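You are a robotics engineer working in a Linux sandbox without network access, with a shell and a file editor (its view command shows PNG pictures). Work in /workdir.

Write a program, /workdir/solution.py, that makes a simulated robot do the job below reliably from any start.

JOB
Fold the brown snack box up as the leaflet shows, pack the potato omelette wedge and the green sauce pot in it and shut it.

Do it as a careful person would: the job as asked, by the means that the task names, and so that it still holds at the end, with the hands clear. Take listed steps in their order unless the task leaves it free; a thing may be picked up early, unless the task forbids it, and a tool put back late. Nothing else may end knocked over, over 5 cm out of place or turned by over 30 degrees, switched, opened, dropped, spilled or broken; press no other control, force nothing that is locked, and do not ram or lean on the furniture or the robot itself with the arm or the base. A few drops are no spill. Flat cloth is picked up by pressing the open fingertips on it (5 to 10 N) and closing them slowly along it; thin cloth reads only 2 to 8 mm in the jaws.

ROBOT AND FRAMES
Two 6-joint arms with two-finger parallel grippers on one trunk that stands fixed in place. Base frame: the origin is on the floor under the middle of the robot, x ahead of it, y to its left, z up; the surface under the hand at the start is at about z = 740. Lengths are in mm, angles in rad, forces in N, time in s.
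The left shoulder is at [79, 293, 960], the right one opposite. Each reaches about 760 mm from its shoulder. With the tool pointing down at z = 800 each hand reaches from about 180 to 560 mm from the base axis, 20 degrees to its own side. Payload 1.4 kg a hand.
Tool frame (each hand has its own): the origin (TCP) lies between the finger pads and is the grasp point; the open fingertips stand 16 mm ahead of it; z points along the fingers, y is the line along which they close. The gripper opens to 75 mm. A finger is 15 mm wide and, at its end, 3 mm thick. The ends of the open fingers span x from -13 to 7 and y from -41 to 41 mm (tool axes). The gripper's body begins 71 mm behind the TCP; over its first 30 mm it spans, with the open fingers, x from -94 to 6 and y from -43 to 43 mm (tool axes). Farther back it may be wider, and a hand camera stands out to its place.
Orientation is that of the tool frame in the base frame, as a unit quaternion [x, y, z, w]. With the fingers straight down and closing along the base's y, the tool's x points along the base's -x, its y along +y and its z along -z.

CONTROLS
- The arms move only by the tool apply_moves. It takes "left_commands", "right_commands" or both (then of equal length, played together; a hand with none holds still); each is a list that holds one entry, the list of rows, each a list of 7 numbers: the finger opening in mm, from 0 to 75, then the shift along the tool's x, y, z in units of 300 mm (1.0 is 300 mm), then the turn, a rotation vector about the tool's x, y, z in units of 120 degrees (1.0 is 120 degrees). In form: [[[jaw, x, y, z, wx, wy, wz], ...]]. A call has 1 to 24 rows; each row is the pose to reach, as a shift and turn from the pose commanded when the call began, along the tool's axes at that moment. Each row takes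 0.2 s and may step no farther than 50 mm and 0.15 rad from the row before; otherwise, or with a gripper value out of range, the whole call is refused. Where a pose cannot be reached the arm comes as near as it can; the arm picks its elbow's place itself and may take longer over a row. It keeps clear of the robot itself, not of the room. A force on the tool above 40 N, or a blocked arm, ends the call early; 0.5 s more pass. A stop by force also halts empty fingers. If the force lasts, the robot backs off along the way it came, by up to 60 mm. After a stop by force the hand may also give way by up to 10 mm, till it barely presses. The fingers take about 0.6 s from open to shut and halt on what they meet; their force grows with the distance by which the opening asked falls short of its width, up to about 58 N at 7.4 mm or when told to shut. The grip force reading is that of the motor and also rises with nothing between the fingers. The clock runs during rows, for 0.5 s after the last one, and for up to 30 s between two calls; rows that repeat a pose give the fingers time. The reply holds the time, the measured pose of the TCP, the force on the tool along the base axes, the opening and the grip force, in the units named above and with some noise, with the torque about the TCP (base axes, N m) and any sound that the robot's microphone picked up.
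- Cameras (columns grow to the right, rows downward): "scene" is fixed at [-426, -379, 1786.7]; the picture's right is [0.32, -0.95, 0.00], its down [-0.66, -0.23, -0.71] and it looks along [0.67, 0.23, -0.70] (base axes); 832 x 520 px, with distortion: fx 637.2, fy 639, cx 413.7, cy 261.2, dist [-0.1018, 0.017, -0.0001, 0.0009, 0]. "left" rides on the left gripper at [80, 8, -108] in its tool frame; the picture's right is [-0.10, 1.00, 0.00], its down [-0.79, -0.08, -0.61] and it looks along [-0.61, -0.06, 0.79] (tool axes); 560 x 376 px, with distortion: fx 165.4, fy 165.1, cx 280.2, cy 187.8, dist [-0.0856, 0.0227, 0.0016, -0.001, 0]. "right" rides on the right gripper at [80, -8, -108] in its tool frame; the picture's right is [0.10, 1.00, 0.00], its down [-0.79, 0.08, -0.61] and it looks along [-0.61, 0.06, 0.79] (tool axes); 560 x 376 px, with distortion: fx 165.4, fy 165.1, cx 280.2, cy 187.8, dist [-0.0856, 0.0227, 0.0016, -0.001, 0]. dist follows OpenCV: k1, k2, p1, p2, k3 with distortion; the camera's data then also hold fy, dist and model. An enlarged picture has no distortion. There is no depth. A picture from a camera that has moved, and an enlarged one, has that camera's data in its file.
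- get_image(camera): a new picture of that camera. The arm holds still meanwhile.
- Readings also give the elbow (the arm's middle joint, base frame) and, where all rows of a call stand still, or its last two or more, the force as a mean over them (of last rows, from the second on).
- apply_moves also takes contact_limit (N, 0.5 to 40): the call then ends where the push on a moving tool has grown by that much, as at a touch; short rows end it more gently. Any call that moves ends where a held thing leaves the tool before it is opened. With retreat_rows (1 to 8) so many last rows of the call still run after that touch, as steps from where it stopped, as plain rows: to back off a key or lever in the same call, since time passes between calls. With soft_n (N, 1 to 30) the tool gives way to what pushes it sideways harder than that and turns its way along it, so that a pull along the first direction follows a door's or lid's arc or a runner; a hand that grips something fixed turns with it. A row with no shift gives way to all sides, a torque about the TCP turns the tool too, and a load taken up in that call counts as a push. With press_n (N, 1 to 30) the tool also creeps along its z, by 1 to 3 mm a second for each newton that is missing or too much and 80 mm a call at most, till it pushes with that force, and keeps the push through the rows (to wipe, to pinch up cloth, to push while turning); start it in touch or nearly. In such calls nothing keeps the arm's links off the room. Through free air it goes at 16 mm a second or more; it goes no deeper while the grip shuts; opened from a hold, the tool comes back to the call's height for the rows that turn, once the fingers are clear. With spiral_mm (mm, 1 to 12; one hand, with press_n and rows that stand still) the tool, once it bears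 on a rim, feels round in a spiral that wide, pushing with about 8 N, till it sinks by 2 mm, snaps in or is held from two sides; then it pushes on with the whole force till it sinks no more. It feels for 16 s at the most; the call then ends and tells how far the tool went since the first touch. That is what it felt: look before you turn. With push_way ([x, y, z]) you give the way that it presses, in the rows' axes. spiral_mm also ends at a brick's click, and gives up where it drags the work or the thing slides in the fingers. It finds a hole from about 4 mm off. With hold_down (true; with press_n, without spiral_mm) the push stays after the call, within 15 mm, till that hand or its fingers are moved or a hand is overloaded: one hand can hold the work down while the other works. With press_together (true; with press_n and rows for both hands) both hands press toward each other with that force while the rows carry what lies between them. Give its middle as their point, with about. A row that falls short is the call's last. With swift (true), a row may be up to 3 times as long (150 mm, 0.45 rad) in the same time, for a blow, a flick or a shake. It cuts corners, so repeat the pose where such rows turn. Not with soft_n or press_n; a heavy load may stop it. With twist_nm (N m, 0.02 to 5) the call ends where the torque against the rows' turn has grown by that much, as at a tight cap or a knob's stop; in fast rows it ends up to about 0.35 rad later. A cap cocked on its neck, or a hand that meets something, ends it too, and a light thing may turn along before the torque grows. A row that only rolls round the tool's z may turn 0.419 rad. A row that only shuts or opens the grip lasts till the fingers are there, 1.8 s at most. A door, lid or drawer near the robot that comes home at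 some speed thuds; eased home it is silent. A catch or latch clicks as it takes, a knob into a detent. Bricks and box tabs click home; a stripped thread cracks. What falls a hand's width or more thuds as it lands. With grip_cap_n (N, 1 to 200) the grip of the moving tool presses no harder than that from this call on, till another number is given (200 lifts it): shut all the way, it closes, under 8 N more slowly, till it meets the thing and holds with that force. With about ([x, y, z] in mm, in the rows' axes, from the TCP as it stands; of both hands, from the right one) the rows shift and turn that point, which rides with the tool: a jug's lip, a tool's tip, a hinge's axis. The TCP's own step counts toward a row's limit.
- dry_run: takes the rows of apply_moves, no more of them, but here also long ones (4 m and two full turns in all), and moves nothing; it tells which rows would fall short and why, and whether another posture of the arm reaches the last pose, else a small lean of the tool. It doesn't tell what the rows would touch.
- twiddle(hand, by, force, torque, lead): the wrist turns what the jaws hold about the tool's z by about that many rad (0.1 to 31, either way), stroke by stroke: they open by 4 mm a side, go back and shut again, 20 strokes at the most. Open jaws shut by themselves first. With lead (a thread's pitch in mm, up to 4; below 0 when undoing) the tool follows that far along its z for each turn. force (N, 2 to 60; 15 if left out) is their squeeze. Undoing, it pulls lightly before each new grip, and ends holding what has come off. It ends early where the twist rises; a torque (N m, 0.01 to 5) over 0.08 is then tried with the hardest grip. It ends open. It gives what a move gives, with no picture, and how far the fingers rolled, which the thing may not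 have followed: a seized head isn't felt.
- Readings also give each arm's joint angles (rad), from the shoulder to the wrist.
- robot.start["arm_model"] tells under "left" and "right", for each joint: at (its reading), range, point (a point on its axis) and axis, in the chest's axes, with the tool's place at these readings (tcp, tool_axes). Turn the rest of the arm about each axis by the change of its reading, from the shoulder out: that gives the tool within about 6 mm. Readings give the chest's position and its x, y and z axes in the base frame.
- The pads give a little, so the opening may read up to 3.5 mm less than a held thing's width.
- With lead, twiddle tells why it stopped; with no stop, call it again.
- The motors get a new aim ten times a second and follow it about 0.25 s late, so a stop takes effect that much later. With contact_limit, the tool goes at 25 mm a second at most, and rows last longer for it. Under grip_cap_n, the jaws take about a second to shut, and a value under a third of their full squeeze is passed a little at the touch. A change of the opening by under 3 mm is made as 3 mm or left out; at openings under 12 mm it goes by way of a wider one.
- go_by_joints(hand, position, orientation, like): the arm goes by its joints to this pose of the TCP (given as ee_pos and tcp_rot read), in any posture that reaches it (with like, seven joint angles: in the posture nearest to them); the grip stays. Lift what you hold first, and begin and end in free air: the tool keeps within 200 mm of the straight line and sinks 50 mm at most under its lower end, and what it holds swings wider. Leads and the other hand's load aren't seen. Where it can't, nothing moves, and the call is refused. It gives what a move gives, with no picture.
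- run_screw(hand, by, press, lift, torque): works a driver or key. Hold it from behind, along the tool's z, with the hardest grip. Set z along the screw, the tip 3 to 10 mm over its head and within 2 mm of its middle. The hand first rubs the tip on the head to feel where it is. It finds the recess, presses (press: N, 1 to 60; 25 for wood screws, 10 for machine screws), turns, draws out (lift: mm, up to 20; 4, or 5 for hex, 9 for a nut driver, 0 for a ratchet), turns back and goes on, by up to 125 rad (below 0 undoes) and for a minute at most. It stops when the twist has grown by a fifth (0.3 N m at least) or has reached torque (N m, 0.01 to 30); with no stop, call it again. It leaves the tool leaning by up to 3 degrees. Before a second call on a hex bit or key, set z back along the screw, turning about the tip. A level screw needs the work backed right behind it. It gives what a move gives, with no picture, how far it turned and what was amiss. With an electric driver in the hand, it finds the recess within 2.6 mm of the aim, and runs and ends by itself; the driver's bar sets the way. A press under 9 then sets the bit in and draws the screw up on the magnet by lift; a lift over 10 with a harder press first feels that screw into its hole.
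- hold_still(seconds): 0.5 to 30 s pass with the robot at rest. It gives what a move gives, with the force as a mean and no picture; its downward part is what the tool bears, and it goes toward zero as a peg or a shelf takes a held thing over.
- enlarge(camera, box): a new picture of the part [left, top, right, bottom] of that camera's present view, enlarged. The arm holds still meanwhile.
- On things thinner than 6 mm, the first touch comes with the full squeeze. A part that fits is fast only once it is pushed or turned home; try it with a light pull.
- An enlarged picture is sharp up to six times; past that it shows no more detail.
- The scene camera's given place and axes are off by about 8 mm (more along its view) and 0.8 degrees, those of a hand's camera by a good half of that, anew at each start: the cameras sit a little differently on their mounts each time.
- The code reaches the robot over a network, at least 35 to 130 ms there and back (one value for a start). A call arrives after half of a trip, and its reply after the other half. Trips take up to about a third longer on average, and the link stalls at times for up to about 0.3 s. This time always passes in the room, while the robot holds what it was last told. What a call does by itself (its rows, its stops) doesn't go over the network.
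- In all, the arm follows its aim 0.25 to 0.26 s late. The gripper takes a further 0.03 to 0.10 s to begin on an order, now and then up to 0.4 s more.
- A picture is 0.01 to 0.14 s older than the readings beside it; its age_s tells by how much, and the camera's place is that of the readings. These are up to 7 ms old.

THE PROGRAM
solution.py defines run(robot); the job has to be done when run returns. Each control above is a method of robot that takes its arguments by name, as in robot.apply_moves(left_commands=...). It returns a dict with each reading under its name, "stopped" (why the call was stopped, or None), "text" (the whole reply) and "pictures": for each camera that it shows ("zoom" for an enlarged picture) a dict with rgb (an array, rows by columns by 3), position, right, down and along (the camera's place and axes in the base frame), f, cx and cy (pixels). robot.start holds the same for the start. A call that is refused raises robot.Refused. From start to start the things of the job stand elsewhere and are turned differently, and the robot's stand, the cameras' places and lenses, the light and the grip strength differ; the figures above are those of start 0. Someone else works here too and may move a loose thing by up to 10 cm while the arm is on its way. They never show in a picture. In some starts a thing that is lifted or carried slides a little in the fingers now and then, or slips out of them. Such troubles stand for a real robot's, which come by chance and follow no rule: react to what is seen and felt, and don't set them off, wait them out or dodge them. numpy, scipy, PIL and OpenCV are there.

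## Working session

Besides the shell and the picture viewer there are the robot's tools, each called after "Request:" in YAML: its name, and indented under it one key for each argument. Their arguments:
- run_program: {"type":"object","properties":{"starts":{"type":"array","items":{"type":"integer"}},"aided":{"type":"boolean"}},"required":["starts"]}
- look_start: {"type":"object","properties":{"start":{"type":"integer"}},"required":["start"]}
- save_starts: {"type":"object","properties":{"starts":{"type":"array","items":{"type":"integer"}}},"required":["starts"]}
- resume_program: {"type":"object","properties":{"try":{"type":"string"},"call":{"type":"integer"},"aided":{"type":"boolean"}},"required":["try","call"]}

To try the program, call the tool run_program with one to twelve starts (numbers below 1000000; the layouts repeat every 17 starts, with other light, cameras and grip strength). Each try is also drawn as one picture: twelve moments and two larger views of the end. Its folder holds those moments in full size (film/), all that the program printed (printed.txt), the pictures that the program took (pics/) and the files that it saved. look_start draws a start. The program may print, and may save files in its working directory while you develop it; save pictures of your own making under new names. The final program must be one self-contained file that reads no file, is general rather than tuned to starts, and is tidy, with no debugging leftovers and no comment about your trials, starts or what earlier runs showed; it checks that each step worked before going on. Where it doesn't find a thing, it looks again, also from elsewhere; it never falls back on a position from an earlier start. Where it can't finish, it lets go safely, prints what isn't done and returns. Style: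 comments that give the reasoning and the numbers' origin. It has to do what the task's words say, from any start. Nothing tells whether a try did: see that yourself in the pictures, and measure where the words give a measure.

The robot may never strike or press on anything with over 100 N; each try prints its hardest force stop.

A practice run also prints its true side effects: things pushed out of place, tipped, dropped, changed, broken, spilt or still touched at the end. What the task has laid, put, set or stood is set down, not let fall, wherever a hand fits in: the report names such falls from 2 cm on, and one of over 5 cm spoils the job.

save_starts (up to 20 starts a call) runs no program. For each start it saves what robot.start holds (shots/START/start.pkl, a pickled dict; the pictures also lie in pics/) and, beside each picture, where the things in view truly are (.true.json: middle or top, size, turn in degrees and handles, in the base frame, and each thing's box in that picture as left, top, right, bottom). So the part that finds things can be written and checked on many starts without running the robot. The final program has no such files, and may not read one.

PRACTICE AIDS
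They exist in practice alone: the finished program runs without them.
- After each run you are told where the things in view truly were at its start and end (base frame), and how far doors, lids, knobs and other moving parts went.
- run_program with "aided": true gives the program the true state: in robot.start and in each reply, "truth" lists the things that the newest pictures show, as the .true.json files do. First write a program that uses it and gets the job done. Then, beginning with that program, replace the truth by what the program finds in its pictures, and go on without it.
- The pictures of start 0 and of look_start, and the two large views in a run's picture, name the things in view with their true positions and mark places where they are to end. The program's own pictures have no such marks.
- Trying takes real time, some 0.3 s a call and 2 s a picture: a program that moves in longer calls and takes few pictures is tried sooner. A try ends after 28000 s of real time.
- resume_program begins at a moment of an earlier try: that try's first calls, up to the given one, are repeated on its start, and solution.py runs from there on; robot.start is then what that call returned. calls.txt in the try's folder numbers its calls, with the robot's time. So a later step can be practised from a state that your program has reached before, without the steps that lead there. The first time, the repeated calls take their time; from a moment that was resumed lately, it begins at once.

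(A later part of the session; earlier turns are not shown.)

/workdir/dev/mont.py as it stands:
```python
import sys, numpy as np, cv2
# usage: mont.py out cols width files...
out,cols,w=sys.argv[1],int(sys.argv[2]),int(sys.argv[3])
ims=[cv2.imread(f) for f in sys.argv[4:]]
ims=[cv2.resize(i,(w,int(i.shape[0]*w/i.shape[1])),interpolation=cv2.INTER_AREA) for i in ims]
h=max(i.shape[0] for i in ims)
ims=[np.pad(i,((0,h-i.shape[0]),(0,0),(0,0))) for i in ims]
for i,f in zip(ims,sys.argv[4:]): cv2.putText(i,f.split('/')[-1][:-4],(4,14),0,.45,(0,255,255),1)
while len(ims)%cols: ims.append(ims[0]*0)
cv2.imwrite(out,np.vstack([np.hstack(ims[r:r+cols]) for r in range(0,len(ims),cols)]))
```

View /workdir/pics/m.png

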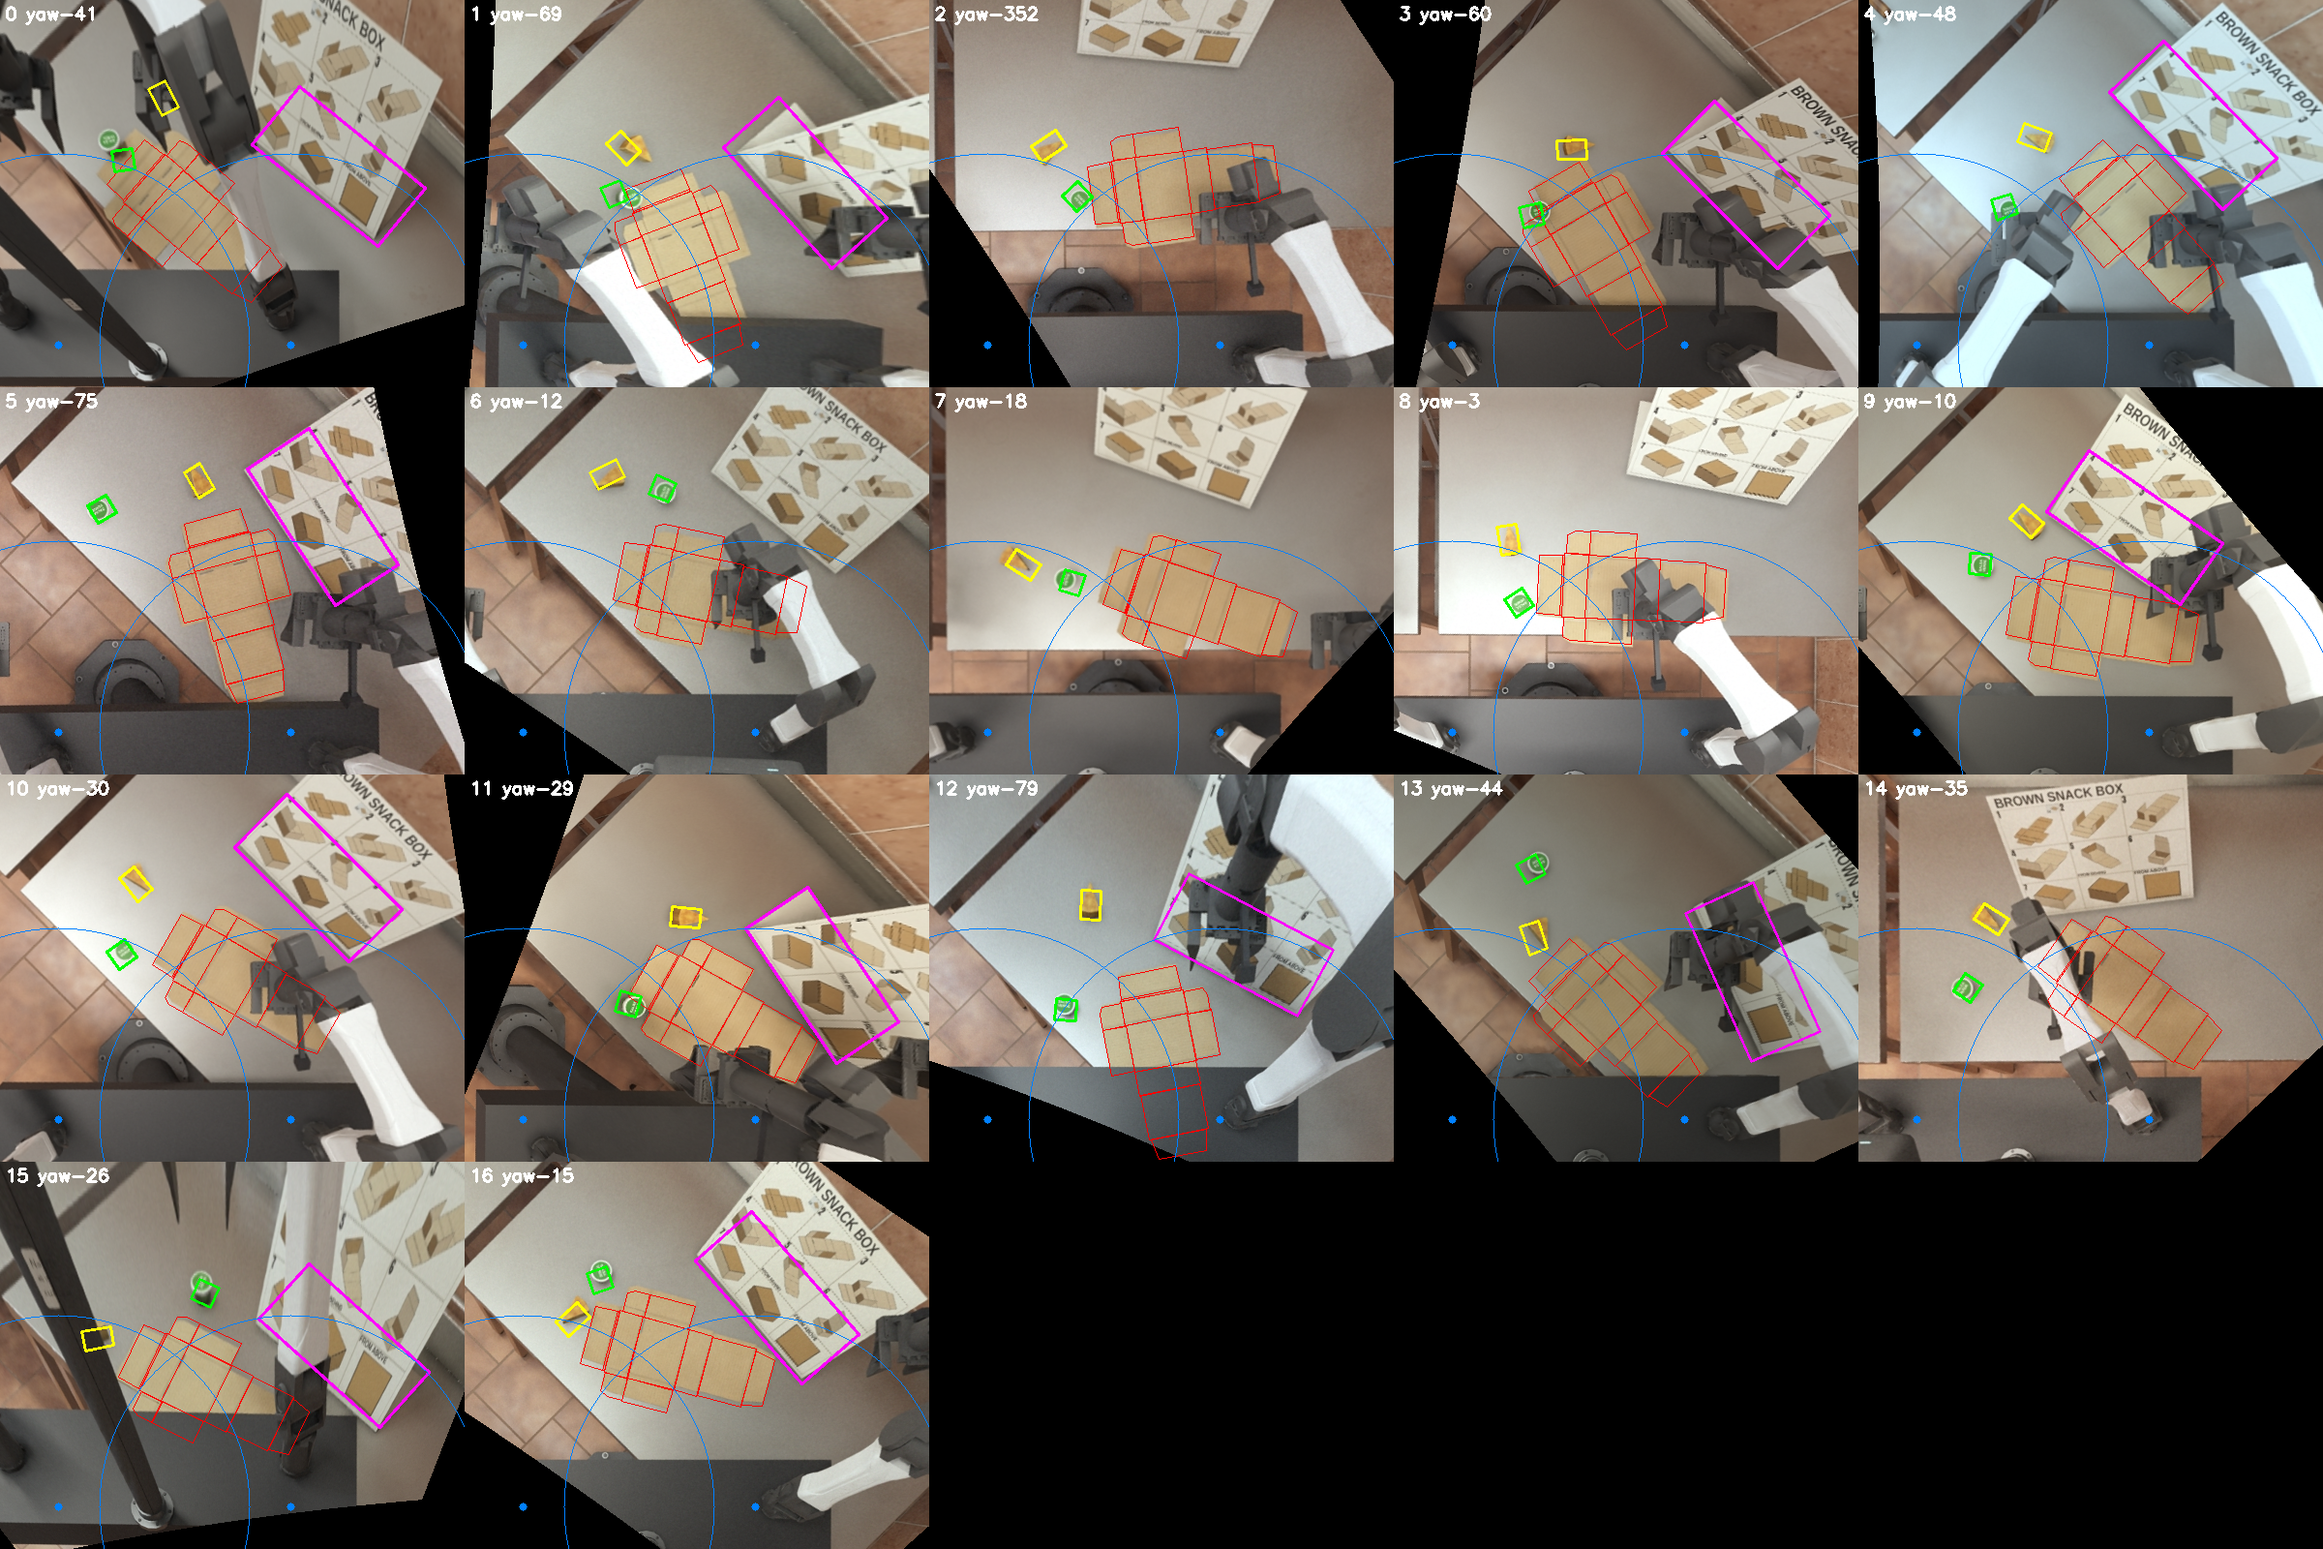

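```bash
cd /workdir/runs; for d in 012_start4 012_start8 012_start16 025_start8 025_start16 026_start8 026_start16 028_start16; do echo $d; ls -la --time-style=full-iso $d | head -12; tail -2 $d/calls.txt; done; ls 012_start4/pics | head -5; ls -la --time-style=full-iso 012_start*/pics | awk '{print $7,$9}' | sed -n '1,8p;60,70p;130,140p'
```

```text
012_start4
total 37604
drwxr-xr-x  4 agent agent     4096 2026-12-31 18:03:34.235636828 +0000 .
drwxr-xr-x 44 agent agent     4096 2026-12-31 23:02:26.328393174 +0000 ..
-rw-r--r--  1 agent agent 36872776 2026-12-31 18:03:26.051636483 +0000 cal.pkl
-rw-r--r--  1 agent agent     2290 1970-01-01 00:00:00.000000000 +0000 calls.txt
drwxr-xr-x  2 agent agent     4096 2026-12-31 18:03:34.223636828 +0000 film
-rw-r--r--  1 agent agent  1591531 1970-01-01 00:00:00.000000000 +0000 film.png
drwxr-xr-x  2 agent agent     4096 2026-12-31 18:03:26.013243755 +0000 pics
-rw-r--r--  1 agent agent      328 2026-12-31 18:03:20.979636269 +0000 printed.txt
-rw-r--r--  1 agent agent     7423 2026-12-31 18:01:05.096356834 +0000 solution.py
107 179.9 s apply_moves
108 179.9 s get_image
012_start8
total 37616
drwxr-xr-x  4 agent agent     4096 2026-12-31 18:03:20.079636231 +0000 .
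drwxr-xr-x 44 agent agent     4096 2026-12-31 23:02:26.328393174 +0000 ..
-rw-r--r--  1 agent agent 36874624 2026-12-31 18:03:12.735635921 +0000 cal.pkl
-rw-r--r--  1 agent agent     2213 1970-01-01 00:00:00.000000000 +0000 calls.txt
drwxr-xr-x  2 agent agent     4096 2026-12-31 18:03:20.067636231 +0000 film
-rw-r--r--  1 agent agent  1606805 1970-01-01 00:00:00.000000000 +0000 film.png
drwxr-xr-x  2 agent agent     4096 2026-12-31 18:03:12.655587371 +0000 pics
-rw-r--r--  1 agent agent      328 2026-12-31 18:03:07.259635690 +0000 printed.txt
-rw-r--r--  1 agent agent     7423 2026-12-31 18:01:05.711023533 +0000 solution.py
104 160.1 s apply_moves
105 160.2 s get_image
012_start16
total 37408
drwxr-xr-x  4 agent agent     4096 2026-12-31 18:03:22.443636331 +0000 .
drwxr-xr-x 44 agent agent     4096 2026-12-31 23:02:26.328393174 +0000 ..
-rw-r--r--  1 agent agent 36868973 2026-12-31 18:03:13.975635974 +0000 cal.pkl
-rw-r--r--  1 agent agent     2209 1970-01-01 00:00:00.000000000 +0000 calls.txt
drwxr-xr-x  2 agent agent     4096 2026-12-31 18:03:22.427636330 +0000 film
-rw-r--r--  1 agent agent  1398242 1970-01-01 00:00:00.000000000 +0000 film.png
drwxr-xr-x  2 agent agent     4096 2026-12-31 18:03:13.935342056 +0000 pics
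-rw-r--r--  1 agent agent      328 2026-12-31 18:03:08.447635741 +0000 printed.txt
-rw-r--r--  1 agent agent     7423 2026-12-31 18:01:04.825889000 +0000 solution.py
104 158.0 s apply_moves
105 158.0 s get_image
025_start8
total 1124
drwxr-xr-x  4 agent agent    4096 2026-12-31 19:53:11.435914244 +0000 .
drwxr-xr-x 44 agent agent    4096 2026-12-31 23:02:26.328393174 +0000 ..
-rw-r--r--  1 agent agent      41 1970-01-01 00:00:00.000000000 +0000 calls.txt
drwxr-xr-x  2 agent agent    4096 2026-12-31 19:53:11.427914243 +0000 film
-rw-r--r--  1 agent agent 1081572 1970-01-01 00:00:00.000000000 +0000 film.png
drwxr-xr-x  2 agent agent    4096 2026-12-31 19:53:04.951746045 +0000 pics
-rw-r--r--  1 agent agent     907 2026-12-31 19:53:06.943914054 +0000 printed.txt
-rw-r--r--  1 agent agent   40557 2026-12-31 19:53:04.672977286 +0000 solution.py
1 0.8 s go_by_joints
2 3.4 s apply_moves
025_start16
total 1000
drwxr-xr-x  4 agent agent   4096 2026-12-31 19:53:11.339914240 +0000 .
drwxr-xr-x 44 agent agent   4096 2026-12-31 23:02:26.328393174 +0000 ..
-rw-r--r--  1 agent agent     41 1970-01-01 00:00:00.000000000 +0000 calls.txt
drwxr-xr-x  2 agent agent   4096 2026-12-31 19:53:11.335914239 +0000 film
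-rw-r--r--  1 agent agent 957271 1970-01-01 00:00:00.000000000 +0000 film.png
drwxr-xr-x  2 agent agent   4096 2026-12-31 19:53:03.945025505 +0000 pics
-rw-r--r--  1 agent agent    910 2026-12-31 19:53:05.787914005 +0000 printed.txt
-rw-r--r--  1 agent agent  40557 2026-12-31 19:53:03.637513505 +0000 solution.py
1 0.8 s go_by_joints
2 3.3 s apply_moves
026_start8
total 1468
drwxr-xr-x  4 agent agent    4096 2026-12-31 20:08:18.755952513 +0000 .
drwxr-xr-x 44 agent agent    4096 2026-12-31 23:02:26.328393174 +0000 ..
-rw-r--r--  1 agent agent    5520 1970-01-01 00:00:00.000000000 +0000 calls.txt
drwxr-xr-x  2 agent agent    4096 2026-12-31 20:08:18.723952511 +0000 film
-rw-r--r--  1 agent agent 1430932 1970-01-01 00:00:00.000000000 +0000 film.png
drwxr-xr-x  2 agent agent    4096 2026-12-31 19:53:46.610313022 +0000 pics
-rw-r--r--  1 agent agent    1252 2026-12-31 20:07:50.925423203 +0000 printed.txt
-rw-r--r--  1 agent agent   40543 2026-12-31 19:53:46.303149432 +0000 solution.py
235 778.1 s apply_moves
236 780.2 s apply_moves
026_start16
total 1428
drwxr-xr-x  4 agent agent    4096 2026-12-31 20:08:25.515952798 +0000 .
drwxr-xr-x 44 agent agent    4096 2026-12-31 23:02:26.328393174 +0000 ..
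-rw-r--r--  1 agent agent    5545 1970-01-01 00:00:00.000000000 +0000 calls.txt
drwxr-xr-x  2 agent agent    4096 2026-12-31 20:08:25.463952796 +0000 film
-rw-r--r--  1 agent agent 1391043 1970-01-01 00:00:00.000000000 +0000 film.png
drwxr-xr-x  2 agent agent    4096 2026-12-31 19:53:45.700599911 +0000 pics
-rw-r--r--  1 agent agent     749 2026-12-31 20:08:09.271952113 +0000 printed.txt
-rw-r--r--  1 agent agent   40543 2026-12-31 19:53:45.282014712 +0000 solution.py
236 791.5 s apply_moves
237 794.3 s apply_moves
028_start16
total 1540
drwxr-xr-x  4 agent agent    4096 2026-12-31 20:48:55.352055284 +0000 .
drwxr-xr-x 44 agent agent    4096 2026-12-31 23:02:26.328393174 +0000 ..
-rw-r--r--  1 agent agent    3170 1970-01-01 00:00:00.000000000 +0000 calls.txt
drwxr-xr-x  2 agent agent    4096 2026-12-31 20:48:55.284055282 +0000 film
-rw-r--r--  1 agent agent 1503376 1970-01-01 00:00:00.000000000 +0000 film.png
drwxr-xr-x  2 agent agent    4096 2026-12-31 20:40:52.291971445 +0000 pics
-rw-r--r--  1 agent agent    6069 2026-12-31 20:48:43.778356609 +0000 printed.txt
-rw-r--r--  1 agent agent   39230 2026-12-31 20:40:52.004947670 +0000 solution.py
137 450.2 s apply_moves
138 452.4 s apply_moves
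000_left.json
000_left.png
000_right.json
000_right.png
000_scene.json
 
 
18:03:13.935342056 .
18:03:22.443636331 ..
00:00:00.000000000 000_left.json
00:00:00.000000000 000_left.png
00:00:00.000000000 000_right.json
00:00:00.000000000 000_right.png
00:00:00.000000000 059_left.png
00:00:00.000000000 060_zoom.json
00:00:00.000000000 060_zoom.png
00:00:00.000000000 065_zoom.json
00:00:00.000000000 065_zoom.png
00:00:00.000000000 068_zoom.json
00:00:00.000000000 068_zoom.png
00:00:00.000000000 072_right.json
00:00:00.000000000 072_right.png
00:00:00.000000000 074_right.json
00:00:00.000000000 074_right.png
00:00:00.000000000 006_zoom.json
00:00:00.000000000 006_zoom.png
00:00:00.000000000 010_left.json
00:00:00.000000000 010_left.png
00:00:00.000000000 013_left.json
00:00:00.000000000 013_left.png
00:00:00.000000000 015_left.json
00:00:00.000000000 015_left.png
00:00:00.000000000 018_left.json
00:00:00.000000000 018_left.png
00:00:00.000000000 020_left.json
```

```bash
cd /workdir/dev; cat t8.py t7.py t6.py; sed -n 1,60p ../runs/028_start16/printed.txt | cut -c1-220
```

```text
from vis import *
np.set_printoptions(precision=2)
out=pickle.load(open('calfit.pkl','rb'))
for s in out:
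    for h in('left','right'): print(s,h,np.round(out[s][0][h]['point'][0],1),np.round(out[s][0][h]['point'][1],1),np.round(out[s][0][h]['at'],2))
def grav(m,q):
    T,P,A=fk(m,q)
    ms=[(1,(P[1]+P[3])/2,1.47),(3,(P[3]+P[4])/2,.98),(4,(P[4]+P[5])/2,.47),(5,P[6],.35),(6,(T@[-35,0,-90,1])[:3],.6)]
    return np.array([sum(np.cross(p-P[i],[0,0,-9.81*w])@A[i]/1000 for j,p,w in ms if j>=i) for i in J6])
def tw(T): return np.r_[T[:3,3],logR(T[:3,:3])]
rows=[]
for a,(s,(M,B,D,mount)) in enumerate(out.items()):
    for kind,h,sg,q,Tm,v,C,i in D:
        if not(i['n']>90 and i['n']>.6*i['tot'] and kind=='wide'): continue
        Tc=B@inv(C); Tr=Tm@mount[h]; Rc=Tr[:3,:3]; pc=Tr[:3,3]; T,P,A=fk(M[h],q)
        rot=lambda ax,p:np.r_[Rc.T@np.cross(ax,pc-p),Rc.T@ax]; tr=lambda d:np.r_[Rc.T@d,0,0,0]
        e=tw(inv(Tr)@Tc); L=np.linalg.cholesky(np.linalg.inv(np.linalg.inv(i['H'])*.25+np.diag([.25]*3+[.001]*3)**2)).T
        J=np.array([rot(A[j],P[j]) for j in J6]).T; g=grav(M[h],q); I=np.eye(3)
        link=[unit(P[3]-P[1]),unit(P[4]-P[3]),unit(P[5]-P[4])]
        cols={('off',s,h):J,('cam',s,h):np.eye(6),('box',s):np.array([tr(I[0]),tr(I[1]),rot(I[2],B[:3,3])]).T,
          ('flex',):J*g,('bl',):J*sg,('gs',):J*np.tanh(g/.15),
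          ('bt',s,h):np.array([tr(d) for d in I]).T,('br',s,h):np.array([rot(d,P[0]) for d in I[:2]]).T,
          ('gbr',):np.array([rot(d,P[0]) for d in I[:2]]).T*[1 if h=='left' else -1,1],
          ('len',s,h):np.array([tr(d) for d in link]).T,('glen',):np.array([tr(d) for d in link]).T,
          ('ecc',s,h):np.c_[J*np.sin(q[J6]),J*np.cos(q[J6])],('gain',s,h):J*q[J6],
          ('ax',s,h):np.array([rot(np.cross(A[j],d),P[j]) for j,d in zip([1,3,4],link)]+[rot(d,P[j]) for j,d in zip([1,3,4],link)]).T}
        rows.append((e,L,cols,Tr,Tm,s,h))
SG=dict(off=[.02,.02,.02,.03,.03,.05],cam=[4]*3+[.006]*3,box=[.3,.3,.005],flex=[.01,.003,.003,.01,.01,.01],bl=[.005]*6,gs=[.005]*6,bt=[3]*3,br=[.01]*2,gbr=[.02]*2,len=[2]*3,glen=[3]*3,ecc=[.01]*12,gain=[.01]*6,ax=[.005]*6)
def fit(use,show=()):
    keys={};S=[]
    for e,L,cols,*_ in rows:
        for k in cols:
            if k[0] in use and k not in keys: keys[k]=slice(len(S),len(S)+len(SG[k[0]])); S+=SG[k[0]]
    S=np.array(S); A=np.zeros((len(rows),6,len(S)))
    for n,(e,L,cols,*_) in enumerate(rows):
        for k in cols:
            if k in keys: A[n][:,keys[k]]=cols[k]
    Ls=np.array([r[1] for r in rows]); E=np.array([r[0] for r in rows]); w=np.ones(len(rows))
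    for it in range(3):
        a=(Ls@A*w[:,None,None]).reshape(-1,len(S))*S; b=((Ls@E[...,None])[...,0]*w[:,None]).ravel(); H=a.T@a+np.eye(len(S)); x=np.linalg.solve(H,a.T@b)
        r=(Ls@(E-A@(x*S))[...,None])[...,0]; c=np.sqrt((r**2).mean(1)); w=1/np.sqrt(1+(c/2)**4)
    print(use[3:],'chi',np.median(c).round(2),'ev',round(((a@x-b)**2).sum()+x@x+np.linalg.slogdet(H)[1]))
    if 'r' in show:
        for (ss,hh) in sorted({(r[5],r[6]) for r in rows}): print(ss,hh,np.array([ci for ci,r in zip(c,rows) if r[5:]==(ss,hh)]).round(1))
    global X; X={k:(x*S)[keys[k]] for k in keys}
    for k in keys:
        if k[0] in show: print('   ',k,(x*S)[keys[k]]*np.where(np.array(SG[k[0]])<.1,1000,1))
b=['off','cam','box','flex','bl','gs']


fit(b+['bt','br','gbr','glen'],['gbr','glen','br','bt','flex','bl','gs','cam'])
for s in [8,16,4]:
    st,D=pickle.load(open(f'../runs/012_start{s}/cal.pkl','rb'))
    for kind,h,sg,o in D:
        if kind=='tips':
            p=next(iter(o['pictures'].values())); v=View(p); g=cv2.GaussianBlur(p['rgb'].astype('f4'),(0,0),1)
            cv2.imwrite(f'../pics/tip_{s}{h}{sg}.png',p['rgb'][...,::-1])
            if h=='left': continue
            dark=(g.max(2)<95).astype('u1'); n,lab=cv2.connectedComponents(dark); U=[]
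            for x0 in([60,500] if sg else [280]):
                ys,xs=np.nonzero(lab==lab[320,x0]); k=(xs<280)==(x0<280) if sg else xs>0; ys,xs=ys[k],xs[k]; t=ys<=ys.min()+2; U.append([xs[t].mean(),ys.min()-.5])
            C=out[s][3][h]@small(X['cam',s,h]); d=v.ray(U)@C[:3,:3].T
            print(s,h,sg,np.round(U,1).tolist(),[(C[:3,3]+a*(16-C[2,3])/a[2]).round(1).tolist() for a in d])
from vis import *
np.set_printoptions(precision=2)
out=pickle.load(open('calfit.pkl','rb'))
for s in out:
    for h in('left','right'): print(s,h,np.round(out[s][0][h]['point'][0],1),np.round(out[s][0][h]['point'][1],1),np.round(out[s][0][h]['at'],2))
def grav(m,q):
    T,P,A=fk(m,q)
    ms=[(1,(P[1]+P[3])/2,1.47),(3,(P[3]+P[4])/2,.98),(4,(P[4]+P[5])/2,.47),(5,P[6],.35),(6,(T@[-35,0,-90,1])[:3],.6)]
    return np.array([sum(np.cross(p-P[i],[0,0,-9.81*w])@A[i]/1000 for j,p,w in ms if j>=i) for i in J6])
def tw(T): return np.r_[T[:3,3],logR(T[:3,:3])]
rows=[]
for a,(s,(M,B,D,mount)) in enumerate(out.items()):
    for kind,h,sg,q,Tm,v,C,i in D:
        if not(i['n']>90 and i['n']>.6*i['tot'] and kind=='wide'): continue
        Tc=B@inv(C); Tr=Tm@mount[h]; Rc=Tr[:3,:3]; pc=Tr[:3,3]; T,P,A=fk(M[h],q)
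        rot=lambda ax,p:np.r_[Rc.T@np.cross(ax,pc-p),Rc.T@ax]; tr=lambda d:np.r_[Rc.T@d,0,0,0]
        e=tw(inv(Tr)@Tc); L=np.linalg.cholesky(np.linalg.inv(np.linalg.inv(i['H'])*.25+np.diag([.25]*3+[.001]*3)**2)).T
        J=np.array([rot(A[j],P[j]) for j in J6]).T; g=grav(M[h],q); I=np.eye(3)
        link=[unit(P[3]-P[1]),unit(P[4]-P[3]),unit(P[5]-P[4])]
        cols={('off',s,h):J,('cam',s,h):np.eye(6),('box',s):np.array([tr(I[0]),tr(I[1]),rot(I[2],B[:3,3])]).T,
          ('flex',):J*g,('bl',):J*sg,('gs',):J*np.tanh(g/.15),
          ('bt',s,h):np.array([tr(d) for d in I]).T,('br',s,h):np.array([rot(d,P[0]) for d in I[:2]]).T,
          ('gbr',):np.array([rot(d,P[0]) for d in I[:2]]).T*[1 if h=='left' else -1,1],
          ('len',s,h):np.array([tr(d) for d in link]).T,('glen',):np.array([tr(d) for d in link]).T,
          ('ecc',s,h):np.c_[J*np.sin(q[J6]),J*np.cos(q[J6])],('gain',s,h):J*q[J6],
          ('ax',s,h):np.array([rot(np.cross(A[j],d),P[j]) for j,d in zip([1,3,4],link)]+[rot(d,P[j]) for j,d in zip([1,3,4],link)]).T}
        rows.append((e,L,cols,Tr,Tm,s,h))
SG=dict(off=[.02,.02,.02,.03,.03,.05],cam=[4]*3+[.006]*3,box=[.3,.3,.005],flex=[.01,.003,.003,.01,.01,.01],bl=[.005]*6,gs=[.005]*6,bt=[3]*3,br=[.01]*2,gbr=[.02]*2,len=[2]*3,glen=[3]*3,ecc=[.01]*12,gain=[.01]*6,ax=[.005]*6)
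def fit(use,show=()):
    keys={};S=[]
    for e,L,cols,*_ in rows:
        for k in cols:
            if k[0] in use and k not in keys: keys[k]=slice(len(S),len(S)+len(SG[k[0]])); S+=SG[k[0]]
    S=np.array(S); A=np.zeros((len(rows),6,len(S)))
    for n,(e,L,cols,*_) in enumerate(rows):
        for k in cols:
            if k in keys: A[n][:,keys[k]]=cols[k]
    Ls=np.array([r[1] for r in rows]); E=np.array([r[0] for r in rows]); w=np.ones(len(rows))
    for it in range(3):
        a=(Ls@A*w[:,None,None]).reshape(-1,len(S))*S; b=((Ls@E[...,None])[...,0]*w[:,None]).ravel(); H=a.T@a+np.eye(len(S)); x=np.linalg.solve(H,a.T@b)
        r=(Ls@(E-A@(x*S))[...,None])[...,0]; c=np.sqrt((r**2).mean(1)); w=1/np.sqrt(1+(c/3)**2)
    print(use[3:],'chi',np.median(c).round(2),'ev',round(((a@x-b)**2).sum()+x@x+np.linalg.slogdet(H)[1]))
    if 'r' in show:
        for (ss,hh) in sorted({(r[5],r[6]) for r in rows}): print(ss,hh,np.array([ci for ci,r in zip(c,rows) if r[5:]==(ss,hh)]).round(1))
    for k in keys:
        if k[0] in show: print('   ',k,(x*S)[keys[k]]*np.where(np.array(SG[k[0]])<.1,1000,1))
b=['off','cam','box','flex','bl','gs']

fit(b+['bt','br'],['bt','br','r','off','cam','flex','bl','gs','box'])
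fit(b+['bt','gbr'],['bt','gbr'])
for k in ['len','glen','ecc','gain','ax']: fit(b+['bt','br',k])
from vis import *
np.set_printoptions(precision=2)
out=pickle.load(open('calfit.pkl','rb'))
for s in out:
    for h in('left','right'): print(s,h,np.round(out[s][0][h]['point'][0],1),np.round(out[s][0][h]['point'][1],1),np.round(out[s][0][h]['at'],2))
def grav(m,q):
    T,P,A=fk(m,q)
    ms=[(1,(P[1]+P[3])/2,1.47),(3,(P[3]+P[4])/2,.98),(4,(P[4]+P[5])/2,.47),(5,P[6],.35),(6,(T@[-35,0,-90,1])[:3],.6)]
    return np.array([sum(np.cross(p-P[i],[0,0,-9.81*w])@A[i]/1000 for j,p,w in ms if j>=i) for i in J6])
def tw(T): return np.r_[T[:3,3],logR(T[:3,:3])]
rows=[]
for a,(s,(M,B,D,mount)) in enumerate(out.items()):
    for kind,h,sg,q,Tm,v,C,i in D:
        if not(i['n']>90 and i['n']>.6*i['tot'] and kind=='wide'): continue
        Tc=B@inv(C); Tr=Tm@mount[h]; Rc=Tr[:3,:3]; pc=Tr[:3,3]; T,P,A=fk(M[h],q)
        rot=lambda ax,p:np.r_[Rc.T@np.cross(ax,pc-p),Rc.T@ax]; tr=lambda d:np.r_[Rc.T@d,0,0,0]
        e=tw(inv(Tr)@Tc); L=np.linalg.cholesky(np.linalg.inv(np.linalg.inv(i['H'])*.25+np.diag([.25]*3+[.001]*3)**2)).T
        J=np.array([rot(A[j],P[j]) for j in J6]).T; g=grav(M[h],q); I=np.eye(3)
        link=[unit(P[3]-P[1]),unit(P[4]-P[3]),unit(P[5]-P[4])]
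        cols={('off',s,h):J,('cam',s,h):np.eye(6),('box',s):np.array([tr(I[0]),tr(I[1]),rot(I[2],B[:3,3])]).T,
          ('flex',):J*g,('bl',):J*sg,('gs',):J*np.tanh(g/.15),
          ('bt',s,h):np.array([tr(d) for d in I]).T,('br',s,h):np.array([rot(d,P[0]) for d in I[:2]]).T,
          ('gbr',):np.array([rot(d,P[0]) for d in I[:2]]).T*[1 if h=='left' else -1,1],
          ('len',s,h):np.array([tr(d) for d in link]).T,('glen',):np.array([tr(d) for d in link]).T,
          ('ecc',s,h):np.c_[J*np.sin(q[J6]),J*np.cos(q[J6])],('gain',s,h):J*q[J6],
          ('ax',s,h):np.array([rot(np.cross(A[j],d),P[j]) for j,d in zip([1,3,4],link)]+[rot(d,P[j]) for j,d in zip([1,3,4],link)]).T}
        rows.append((e,L,cols,Tr,Tm,s,h))
SG=dict(off=[.02,.02,.02,.03,.03,.05],cam=[4]*3+[.006]*3,box=[.3,.3,.005],flex=[.01,.003,.003,.01,.01,.01],bl=[.005]*6,gs=[.005]*6,bt=[3]*3,br=[.01]*2,gbr=[.02]*2,len=[2]*3,glen=[3]*3,ecc=[.01]*12,gain=[.01]*6,ax=[.005]*6)
def fit(use,show=()):
    keys={};S=[]
    for e,L,cols,*_ in rows:
        for k in cols:
            if k[0] in use and k not in keys: keys[k]=slice(len(S),len(S)+len(SG[k[0]])); S+=SG[k[0]]
    S=np.array(S); A=np.zeros((len(rows),6,len(S)))
    for n,(e,L,cols,*_) in enumerate(rows):
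        for k in cols:
            if k in keys: A[n][:,keys[k]]=cols[k]
    Ls=np.array([r[1] for r in rows]); E=np.array([r[0] for r in rows]); w=np.ones(len(rows))
    for it in range(3):
        a=(Ls@A*w[:,None,None]).reshape(-1,len(S))*S; b=((Ls@E[...,None])[...,0]*w[:,None]).ravel(); H=a.T@a+np.eye(len(S)); x=np.linalg.solve(H,a.T@b)
        r=(Ls@(E-A@(x*S))[...,None])[...,0]; c=np.sqrt((r**2).mean(1)); w=1/np.sqrt(1+(c/3)**2)
    print(use[3:],'chi',np.median(c).round(2),'ev',round(((a@x-b)**2).sum()+x@x+np.linalg.slogdet(H)[1]))
    for k in keys:
        if k[0] in show: print('   ',k,(x*S)[keys[k]]*np.where(np.array(SG[k[0]])<.1,1000,1))
b=['off','cam','box','flex','bl','gs']
fit(b[:3]);fit(b,['flex','bl','gs'])
for k in['bt','br','gbr','len','glen','ecc','gain','ax']: fit(b+[k],[k])
 box 403 -69 741 160 t0
66.1 lifted r p [ 94. -26.  11.] err [ -6.  -1. -12.] jaw 43 G 0 | wall+=8 box 400 -67 741 160 t0
wall+=8 box 400 -67 741 160 t0
70.0 lifted r p [ 93. -28.  12.] err [ -6.  -3. -13.] jaw 44 G 0 | wall+=11 box 395 -65 741 160 t0
wall+=11 box 393 -63 741 160 t0
64.0 lifted r p [102. -25.  17.] err [-1. -0. -6.] jaw 57 G 6 | wall+=51 box 393 -62 741 160 t0
wall+=22 box 392 -61 741 160 t0
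52.8 lifted r p [-107.   -3.   18.] err [ 2. -3. -1.] jaw 52 G 10 | wall+=22 wall-=42 box 390 -60 741 160 t0
wall+=22 wall-=13 box 390 -60 741 160 t0
72.8 lifted l p [-25. 137.  13.] err [ -0.  -8. -13.] jaw 45 G 0 | wall+=22 wall-=13 box 390 -60 741 160 t0
wall+=22 wall-=13 box 390 -60 741 160 t0
70.3 lifted l p [-25. 142.  13.] err [ -0.  -6. -12.] jaw 44 G 0 | wall+=22 wall-=13 box 391 -60 741 160 t0
wall+=22 wall-=13 box 391 -61 741 160 t0
69.3 lifted l p [-25. 142.  12.] err [  0.  -6. -12.] jaw 44 G 0 | wall+=22 wall-=13 box 391 -60 741 160 t0
wall+=22 wall-=13 box 391 -60 741 160 t0
58.1 lifted l p [-27. 152.  18.] err [-2. -2. -3.] jaw 56 G 9 | inner=35 top=5 wall+=22 wall-=13 box 392 -61 741 160 t0
inner=12 wall+=22 wall-=13 box 392 -61 741 160 t0
67.2 lifted r p [  -1. -250.   13.] err [ -1.   6. -11.] jaw 46 G 0 | inner=12 wall+=22 wall-=13 box 392 -63 741 160 t0
inner=12 wall+=22 wall-=13 box 392 -63 741 160 t0
65.5 lifted r p [  -1. -251.   13.] err [ -1.   6. -10.] jaw 43 G 0 | flap=2 inner=12 wall+=22 wall-=13 box 393 -63 741 160 t0
flap=2 inner=12 wall+=22 wall-=13 box 393 -63 741 160 t0
64.8 lifted r p [  -2. -251.   13.] err [ -2.   6. -10.] jaw 43 G 0 | flap=4 inner=12 wall+=22 wall-=13 box 393 -65 741 160 t0
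flap=4 inner=12 wall+=22 wall-=13 box 393 -65 741 160 t0
65.8 lifted r p [  -1. -250.   13.] err [ -1.   6. -11.] jaw 43 G 0 | flap=8 inner=12 wall+=22 wall-=13 box 393 -66 741 160 t0
flap=8 inner=12 wall+=22 wall-=13 box 393 -66 741 161 t0
57.7 lifted r p [  -3. -258.   16.] err [-3.  2. -5.] jaw 51 G 6 | flap=43 inner=12 wall+=22 wall-=13 box 394 -64 741 161 t0
flap=17 inner=12 wall+=22 wall-=13 box 394 -64 741 161 t0
wall+ right z[0.0, 0.4, -0.9] x[-1.0, 0.0, 0.0] p[ 36. -15.  11.] hold z[0.0, 0.0, -1.0] x[0.5, 0.9, 0.0] p[-25.  95.   2.] [31. 18. 28.] {}
 r p [ 73. -19.  42.] err [-13.  -4.  -5.] jaw 0 G 40 | flap=17 inner=12 wall+=109 wall-=13 box 394 -64 741 161 t0
 r p [ 34. -21.  18.] err [-1. -6.  7.] jaw 0 G 40 | ear+=-28 flap=17 inner=12 wall+=159 wall-=13 box 394 -64 741 161 t0
ear+=-46 flap=17 inner=12 wall+=100 wall-=13 box 394 -63 741 161 t0
wall- right z[0.0, 0.2, -1.0] x[-0.0, -1.0, -0.2] p[-36. -15.  11.] hold z[-0.0, -0.5, -0.9] x[-0.0, -0.9, 0.5] p[25. 95.  4.] [ 2. 13.  1.] {'trunk': 2}
 r p [-76. -15.  53.] err [7. 0. 5.] jaw 0 G 40 | ear+=-46 flap=17 inner=12 wall+=100 wall-=96 box 394 -64 741 161 t0
 r p [-34. -15.  20.] err [1. 0. 9.] jaw 0 G 40 | ear+=-46 ear-=-22 flap=17 inner=12 wall+=100 wall-=155 box 394 -64 741 161 t0
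ear+=-46 ear-=-41 flap=17 inner=12 wall+=100 wall-=99 box 394 -64 741 161 t0
ear+ left z[0.4, -0.2, -0.9] x[-0.0, -1.0, 0.2] p[39. 43.  8.] hold z[0.0, 0.0, -1.0] x[-1.0, -0.3, 0.0] p[   0. -150.    2.] [22. 24. 33.] {}
[26. 26. 54.  0.  0.  0.]
 l p [ 75. 107.   9.] err [2. 0. 1.] jaw 0 G 46 | ear+=6 ear-=-41 flap=17 front=-3 inner=12 lid=1 wall+=126 wall-=99 box 394 -64 743 161 t1
 l p [56. 39. 23.] err [16. -4. 15.] jaw 0 G 45 | ear+=-7 ear-=-41 flap=17 inner=12 wall+=143 wall-=99 box 394 -64 741 161 t0
back=-1 ear+=-9 ear-=-41 flap=17 inner=12 lid=1 wall+=100 wall-=98 box 393 -64 741 161 t0
ear- left z[-0.0, -0.4, -0.9] x[-0.0, -0.9, 0.4] p[-40.  43.   8.] hold z[0.0, 0.0, -1.0] x[-0.5, 0.9, 0.0] p[   0. -150.    2.] [15. 24. 29.] {'box': 15}
[16. 16.  0.  0.  0.  0.]
 l p [-72.  98.   9.] err [-10.  -0.   0.] jaw 0 G 46 | back=1 ear+=-9 ear-=11 flap=17 front=-3 inner=12 top=1 wall+=100 wall-=113 box 393 -64 742 161 t1
 l p [-71.  48.   3.] err [-31.   6.  -6.] jaw 0 G 46 | ear+=-9 ear-=6 flap=17 front=-1 inner=12 top=1 wall+=100 wall-=113 box 401 -67 742 158 t0
ear+=-9 ear-=-3 flap=17 front=-1 inner=12 top=1 wall+=100 wall-=99 box 406 -67 741 157 t0
front left z[0.2, -0.0, -1.0] x[-1.0, 0.0, -0.2] p[ 0. 42. 34.] hold z[0.0, 0.6, -0.8] x[-0.0, -0.8, -0.6] p[  0. -45.   5.] [ 1. 20.  4.] {'wedge': 1}
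under l p [ -1. 182.   2.] err [-1.  1. -2.] jaw 0 G 46 | ear+=-9 ear-=-3 flap=17 inner=12 top=1 wall+=100 wall-=99 box 407 -67 741 157 t0
 l p [ -3. 168.  30.] err [-3. -3. -1.] jaw 0 G 46 | ear+=-9 ear-=-5 flap=17 front=6 inner=23 top=7 wall+=100 wall-=99 box 407 -67 741 157 t0
 l p [ -2. 152.  62.] err [-2. -3. -2.] jaw 27 G 0 | ear+=-15 ear-=-13 flap=17 front=29 inner=25 top=8 wall+=99 wall-=96 box 407 -67 741 157 t0
 l p [ -1. 124.  80.] err [-1. -2. -0.] jaw 45 G 0 | ear+=-20 ear-=-16 flap=17 front=50 inner=27 top=10 wall+=96 wall-=92 box 407 -67 741 157 t0
 l p [-1. 84. 87.] err [-1. -3. -3.] jaw 45 G 0 | ear+=-30 ear-=-18 flap=17 front=73 inner=28 top=10 wall+=96 wall-=87 box 407 -67 741 157 t0
 l p [-2. 49. 86.] err [-2. -1. -1.] jaw 46 G 0 | ear+=-28 ear-=-18 flap=17 front=96 inner=26 top=9 wall+=84 wall-=80 box 407 -67 741 157 t0
 l p [-2. 37. 79.] err [-2. -3.  2.] jaw 46 G 0 | ear+=-22 ear-=-18 flap=17 front=106 inner=31 top=12 wall+=81 wall-=80 box 407 -67 741 157 t0
 l p [-1. 33. 71.] err [-1. -5.  4.] jaw 46 G 0 | ear+=-22 ear-=-18 flap=17 front=107 inner=42 top=18 wall+=81 wall-=80 box 407 -67 741 157 t0
 l p [-1. 34. 53.] err [-1. -8.  3.] jaw 46 G 0 | ear+=-22 ear-=-18 flap=17 front=107 inner=72 top=19 wall+=81 wall-=80 box 407 -67 741 157 t0
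 l p [-0. 38. 35.] err [-0. -5.  1.] jaw 46 G 1 | ear+=-22 ear-=-18 flap=17 front=107 inner=102 top=18 wall+=81 wall-=80 box 407 -67 741 157 t0
closing l p [ 1. 55. 30.] err [ 1. -2.  2.] jaw 10 G 1 | ear+=-22 ear-=-18 flap=17 front=97 inner=156 top=13 wall+=80 wall-=79 box 407 -67 741 157 t0
shut l p [ 1. 61. 29.] err [1. 1. 1.] jaw 3 G 26 | ear+=-22 ear-=-18 flap=17 front=90 inner=156 top=24 wall+=81 wall-=80 box 407 -67 741 157 t0
[]
ear+=-19 ear-=-12 flap=17 front=59 inner=90 top=10 wall+=81 wall-=80 box 408 -67 741 157 t0
```

```bash
cd /workdir/dev; python mont.py ../pics/m.png 4 480 ../shots/0/pics/000_{left,right}.png ../shots/2/pics/000_{left,right}.png ../runs/012_start16/pics/0{10,13,15,18}_left.png ../shots/{0,12,15,11}/pics/000_scene.png; ls ../runs/039_start16/film ../runs/036_start16/film; cat e8.py | head -40
```

```text
../runs/036_start16/film:
00_454s.png
01_454s.png
02_456s.png
03_456s.png
04_456s.png
05_456s.png
06_481s.png
07_481s.png
08_481s.png
09_481s.png
10_503s.png
11_503s.png

../runs/039_start16/film:
00_543s.png
01_575s.png
02_575s.png
03_607s.png
04_640s.png
05_640s.png
06_642s.png
07_642s.png
08_667s.png
09_703s.png
10_703s.png
11_716s.png
def run(robot):
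    g=Rig2(robot); B=boxT(robot.start); rng=np.random.default_rng(1); D=[]
    park={'left':pose([250,480,1000],DOWN),'right':pose([200,-480,1050],DOWN)}
    g.go({h:[park[h]] for h in park})
    for h in ['left','right']:
        sh=np.array([60,300 if h=='left' else -300,0])
        for j in (75,0):
            g.go({h:[g.des[h]]},jaw={h:j},hold=4)
            o=robot.enlarge(camera=h,box=[190,130,370,250]); D.append(('tips',h,j,o))
        n=0; g.go({h:[pose([330,np.sign(sh[1])*150,950],DOWN)]})
        while n<20:
            p=(B@np.r_[rng.uniform(-130,110),rng.uniform(-120,130),rng.uniform(30,130),1])[:3]
            d=p-sh; a=np.arctan2(d[1],d[0]); out=np.array([np.cos(a),np.sin(a),0]); sd=np.array([-np.sin(a),np.cos(a),0])
            z=unit(out*rng.uniform(-.2,1.)+sd*rng.uniform(-.7,.7)+[0,0,-1]); r=rng.uniform(-1.7,1.7)
            T=at(p,axes(z,-out)@rv([0,0,r]))
            if (T@[-45,0,-220,1])[0]>480 and (T@[-45,0,-220,1])[1]<-150: continue
            q=g.q[h]; ok=True
            for t in np.linspace(0,1,8):
                W=between(g.des[h],T,t); q,e=ik(g.m[h],W,q)
                ok&=e<.1 and (W@[80,0,-108,1])[2]>790 and (W@[-94,0,-71,1])[2]>770 and (W@[80,0,-108,1])[0]>160 and (W@[-45,0,-230,1])[0]>190
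            if not ok: continue
            g.go({h:[T]},step=35,turn=.13,hold=2); n+=1
            o=robot.get_image(camera=h); D.append(('wide',h,g.sg[h].copy(),o))
            if n%5==0: o=robot.enlarge(camera=h,box=[130,20,430,220]); D.append(('zoom',h,g.sg[h].copy(),o))
        g.go({h:[pose([330,np.sign(sh[1])*200,1000],DOWN),park[h]]})
    D.append(('scene','scene',0,robot.get_image(camera='scene')))
    pickle.dump((robot.start,D),open('cal.pkl','wb'))[ WARN:0@0.066] global loadsave.cpp:275 findDecoder imread_('../runs/012_start16/pics/013_left.png'): can't open/read file: check file path/integrity
[ WARN:0@0.078] global loadsave.cpp:275 findDecoder imread_('../runs/012_start16/pics/018_left.png'): can't open/read file: check file path/integrity
Traceback (most recent call last):
  File "/workdir/dev/mont.py", line 5, in <module>
    ims=[cv2.resize(i,(w,int(i.shape[0]*w/i.shape[1])),interpolation=cv2.INTER_AREA) for i in ims]
                             ^^^^^^^
AttributeError: 'NoneType' object has no attribute 'shape'
```

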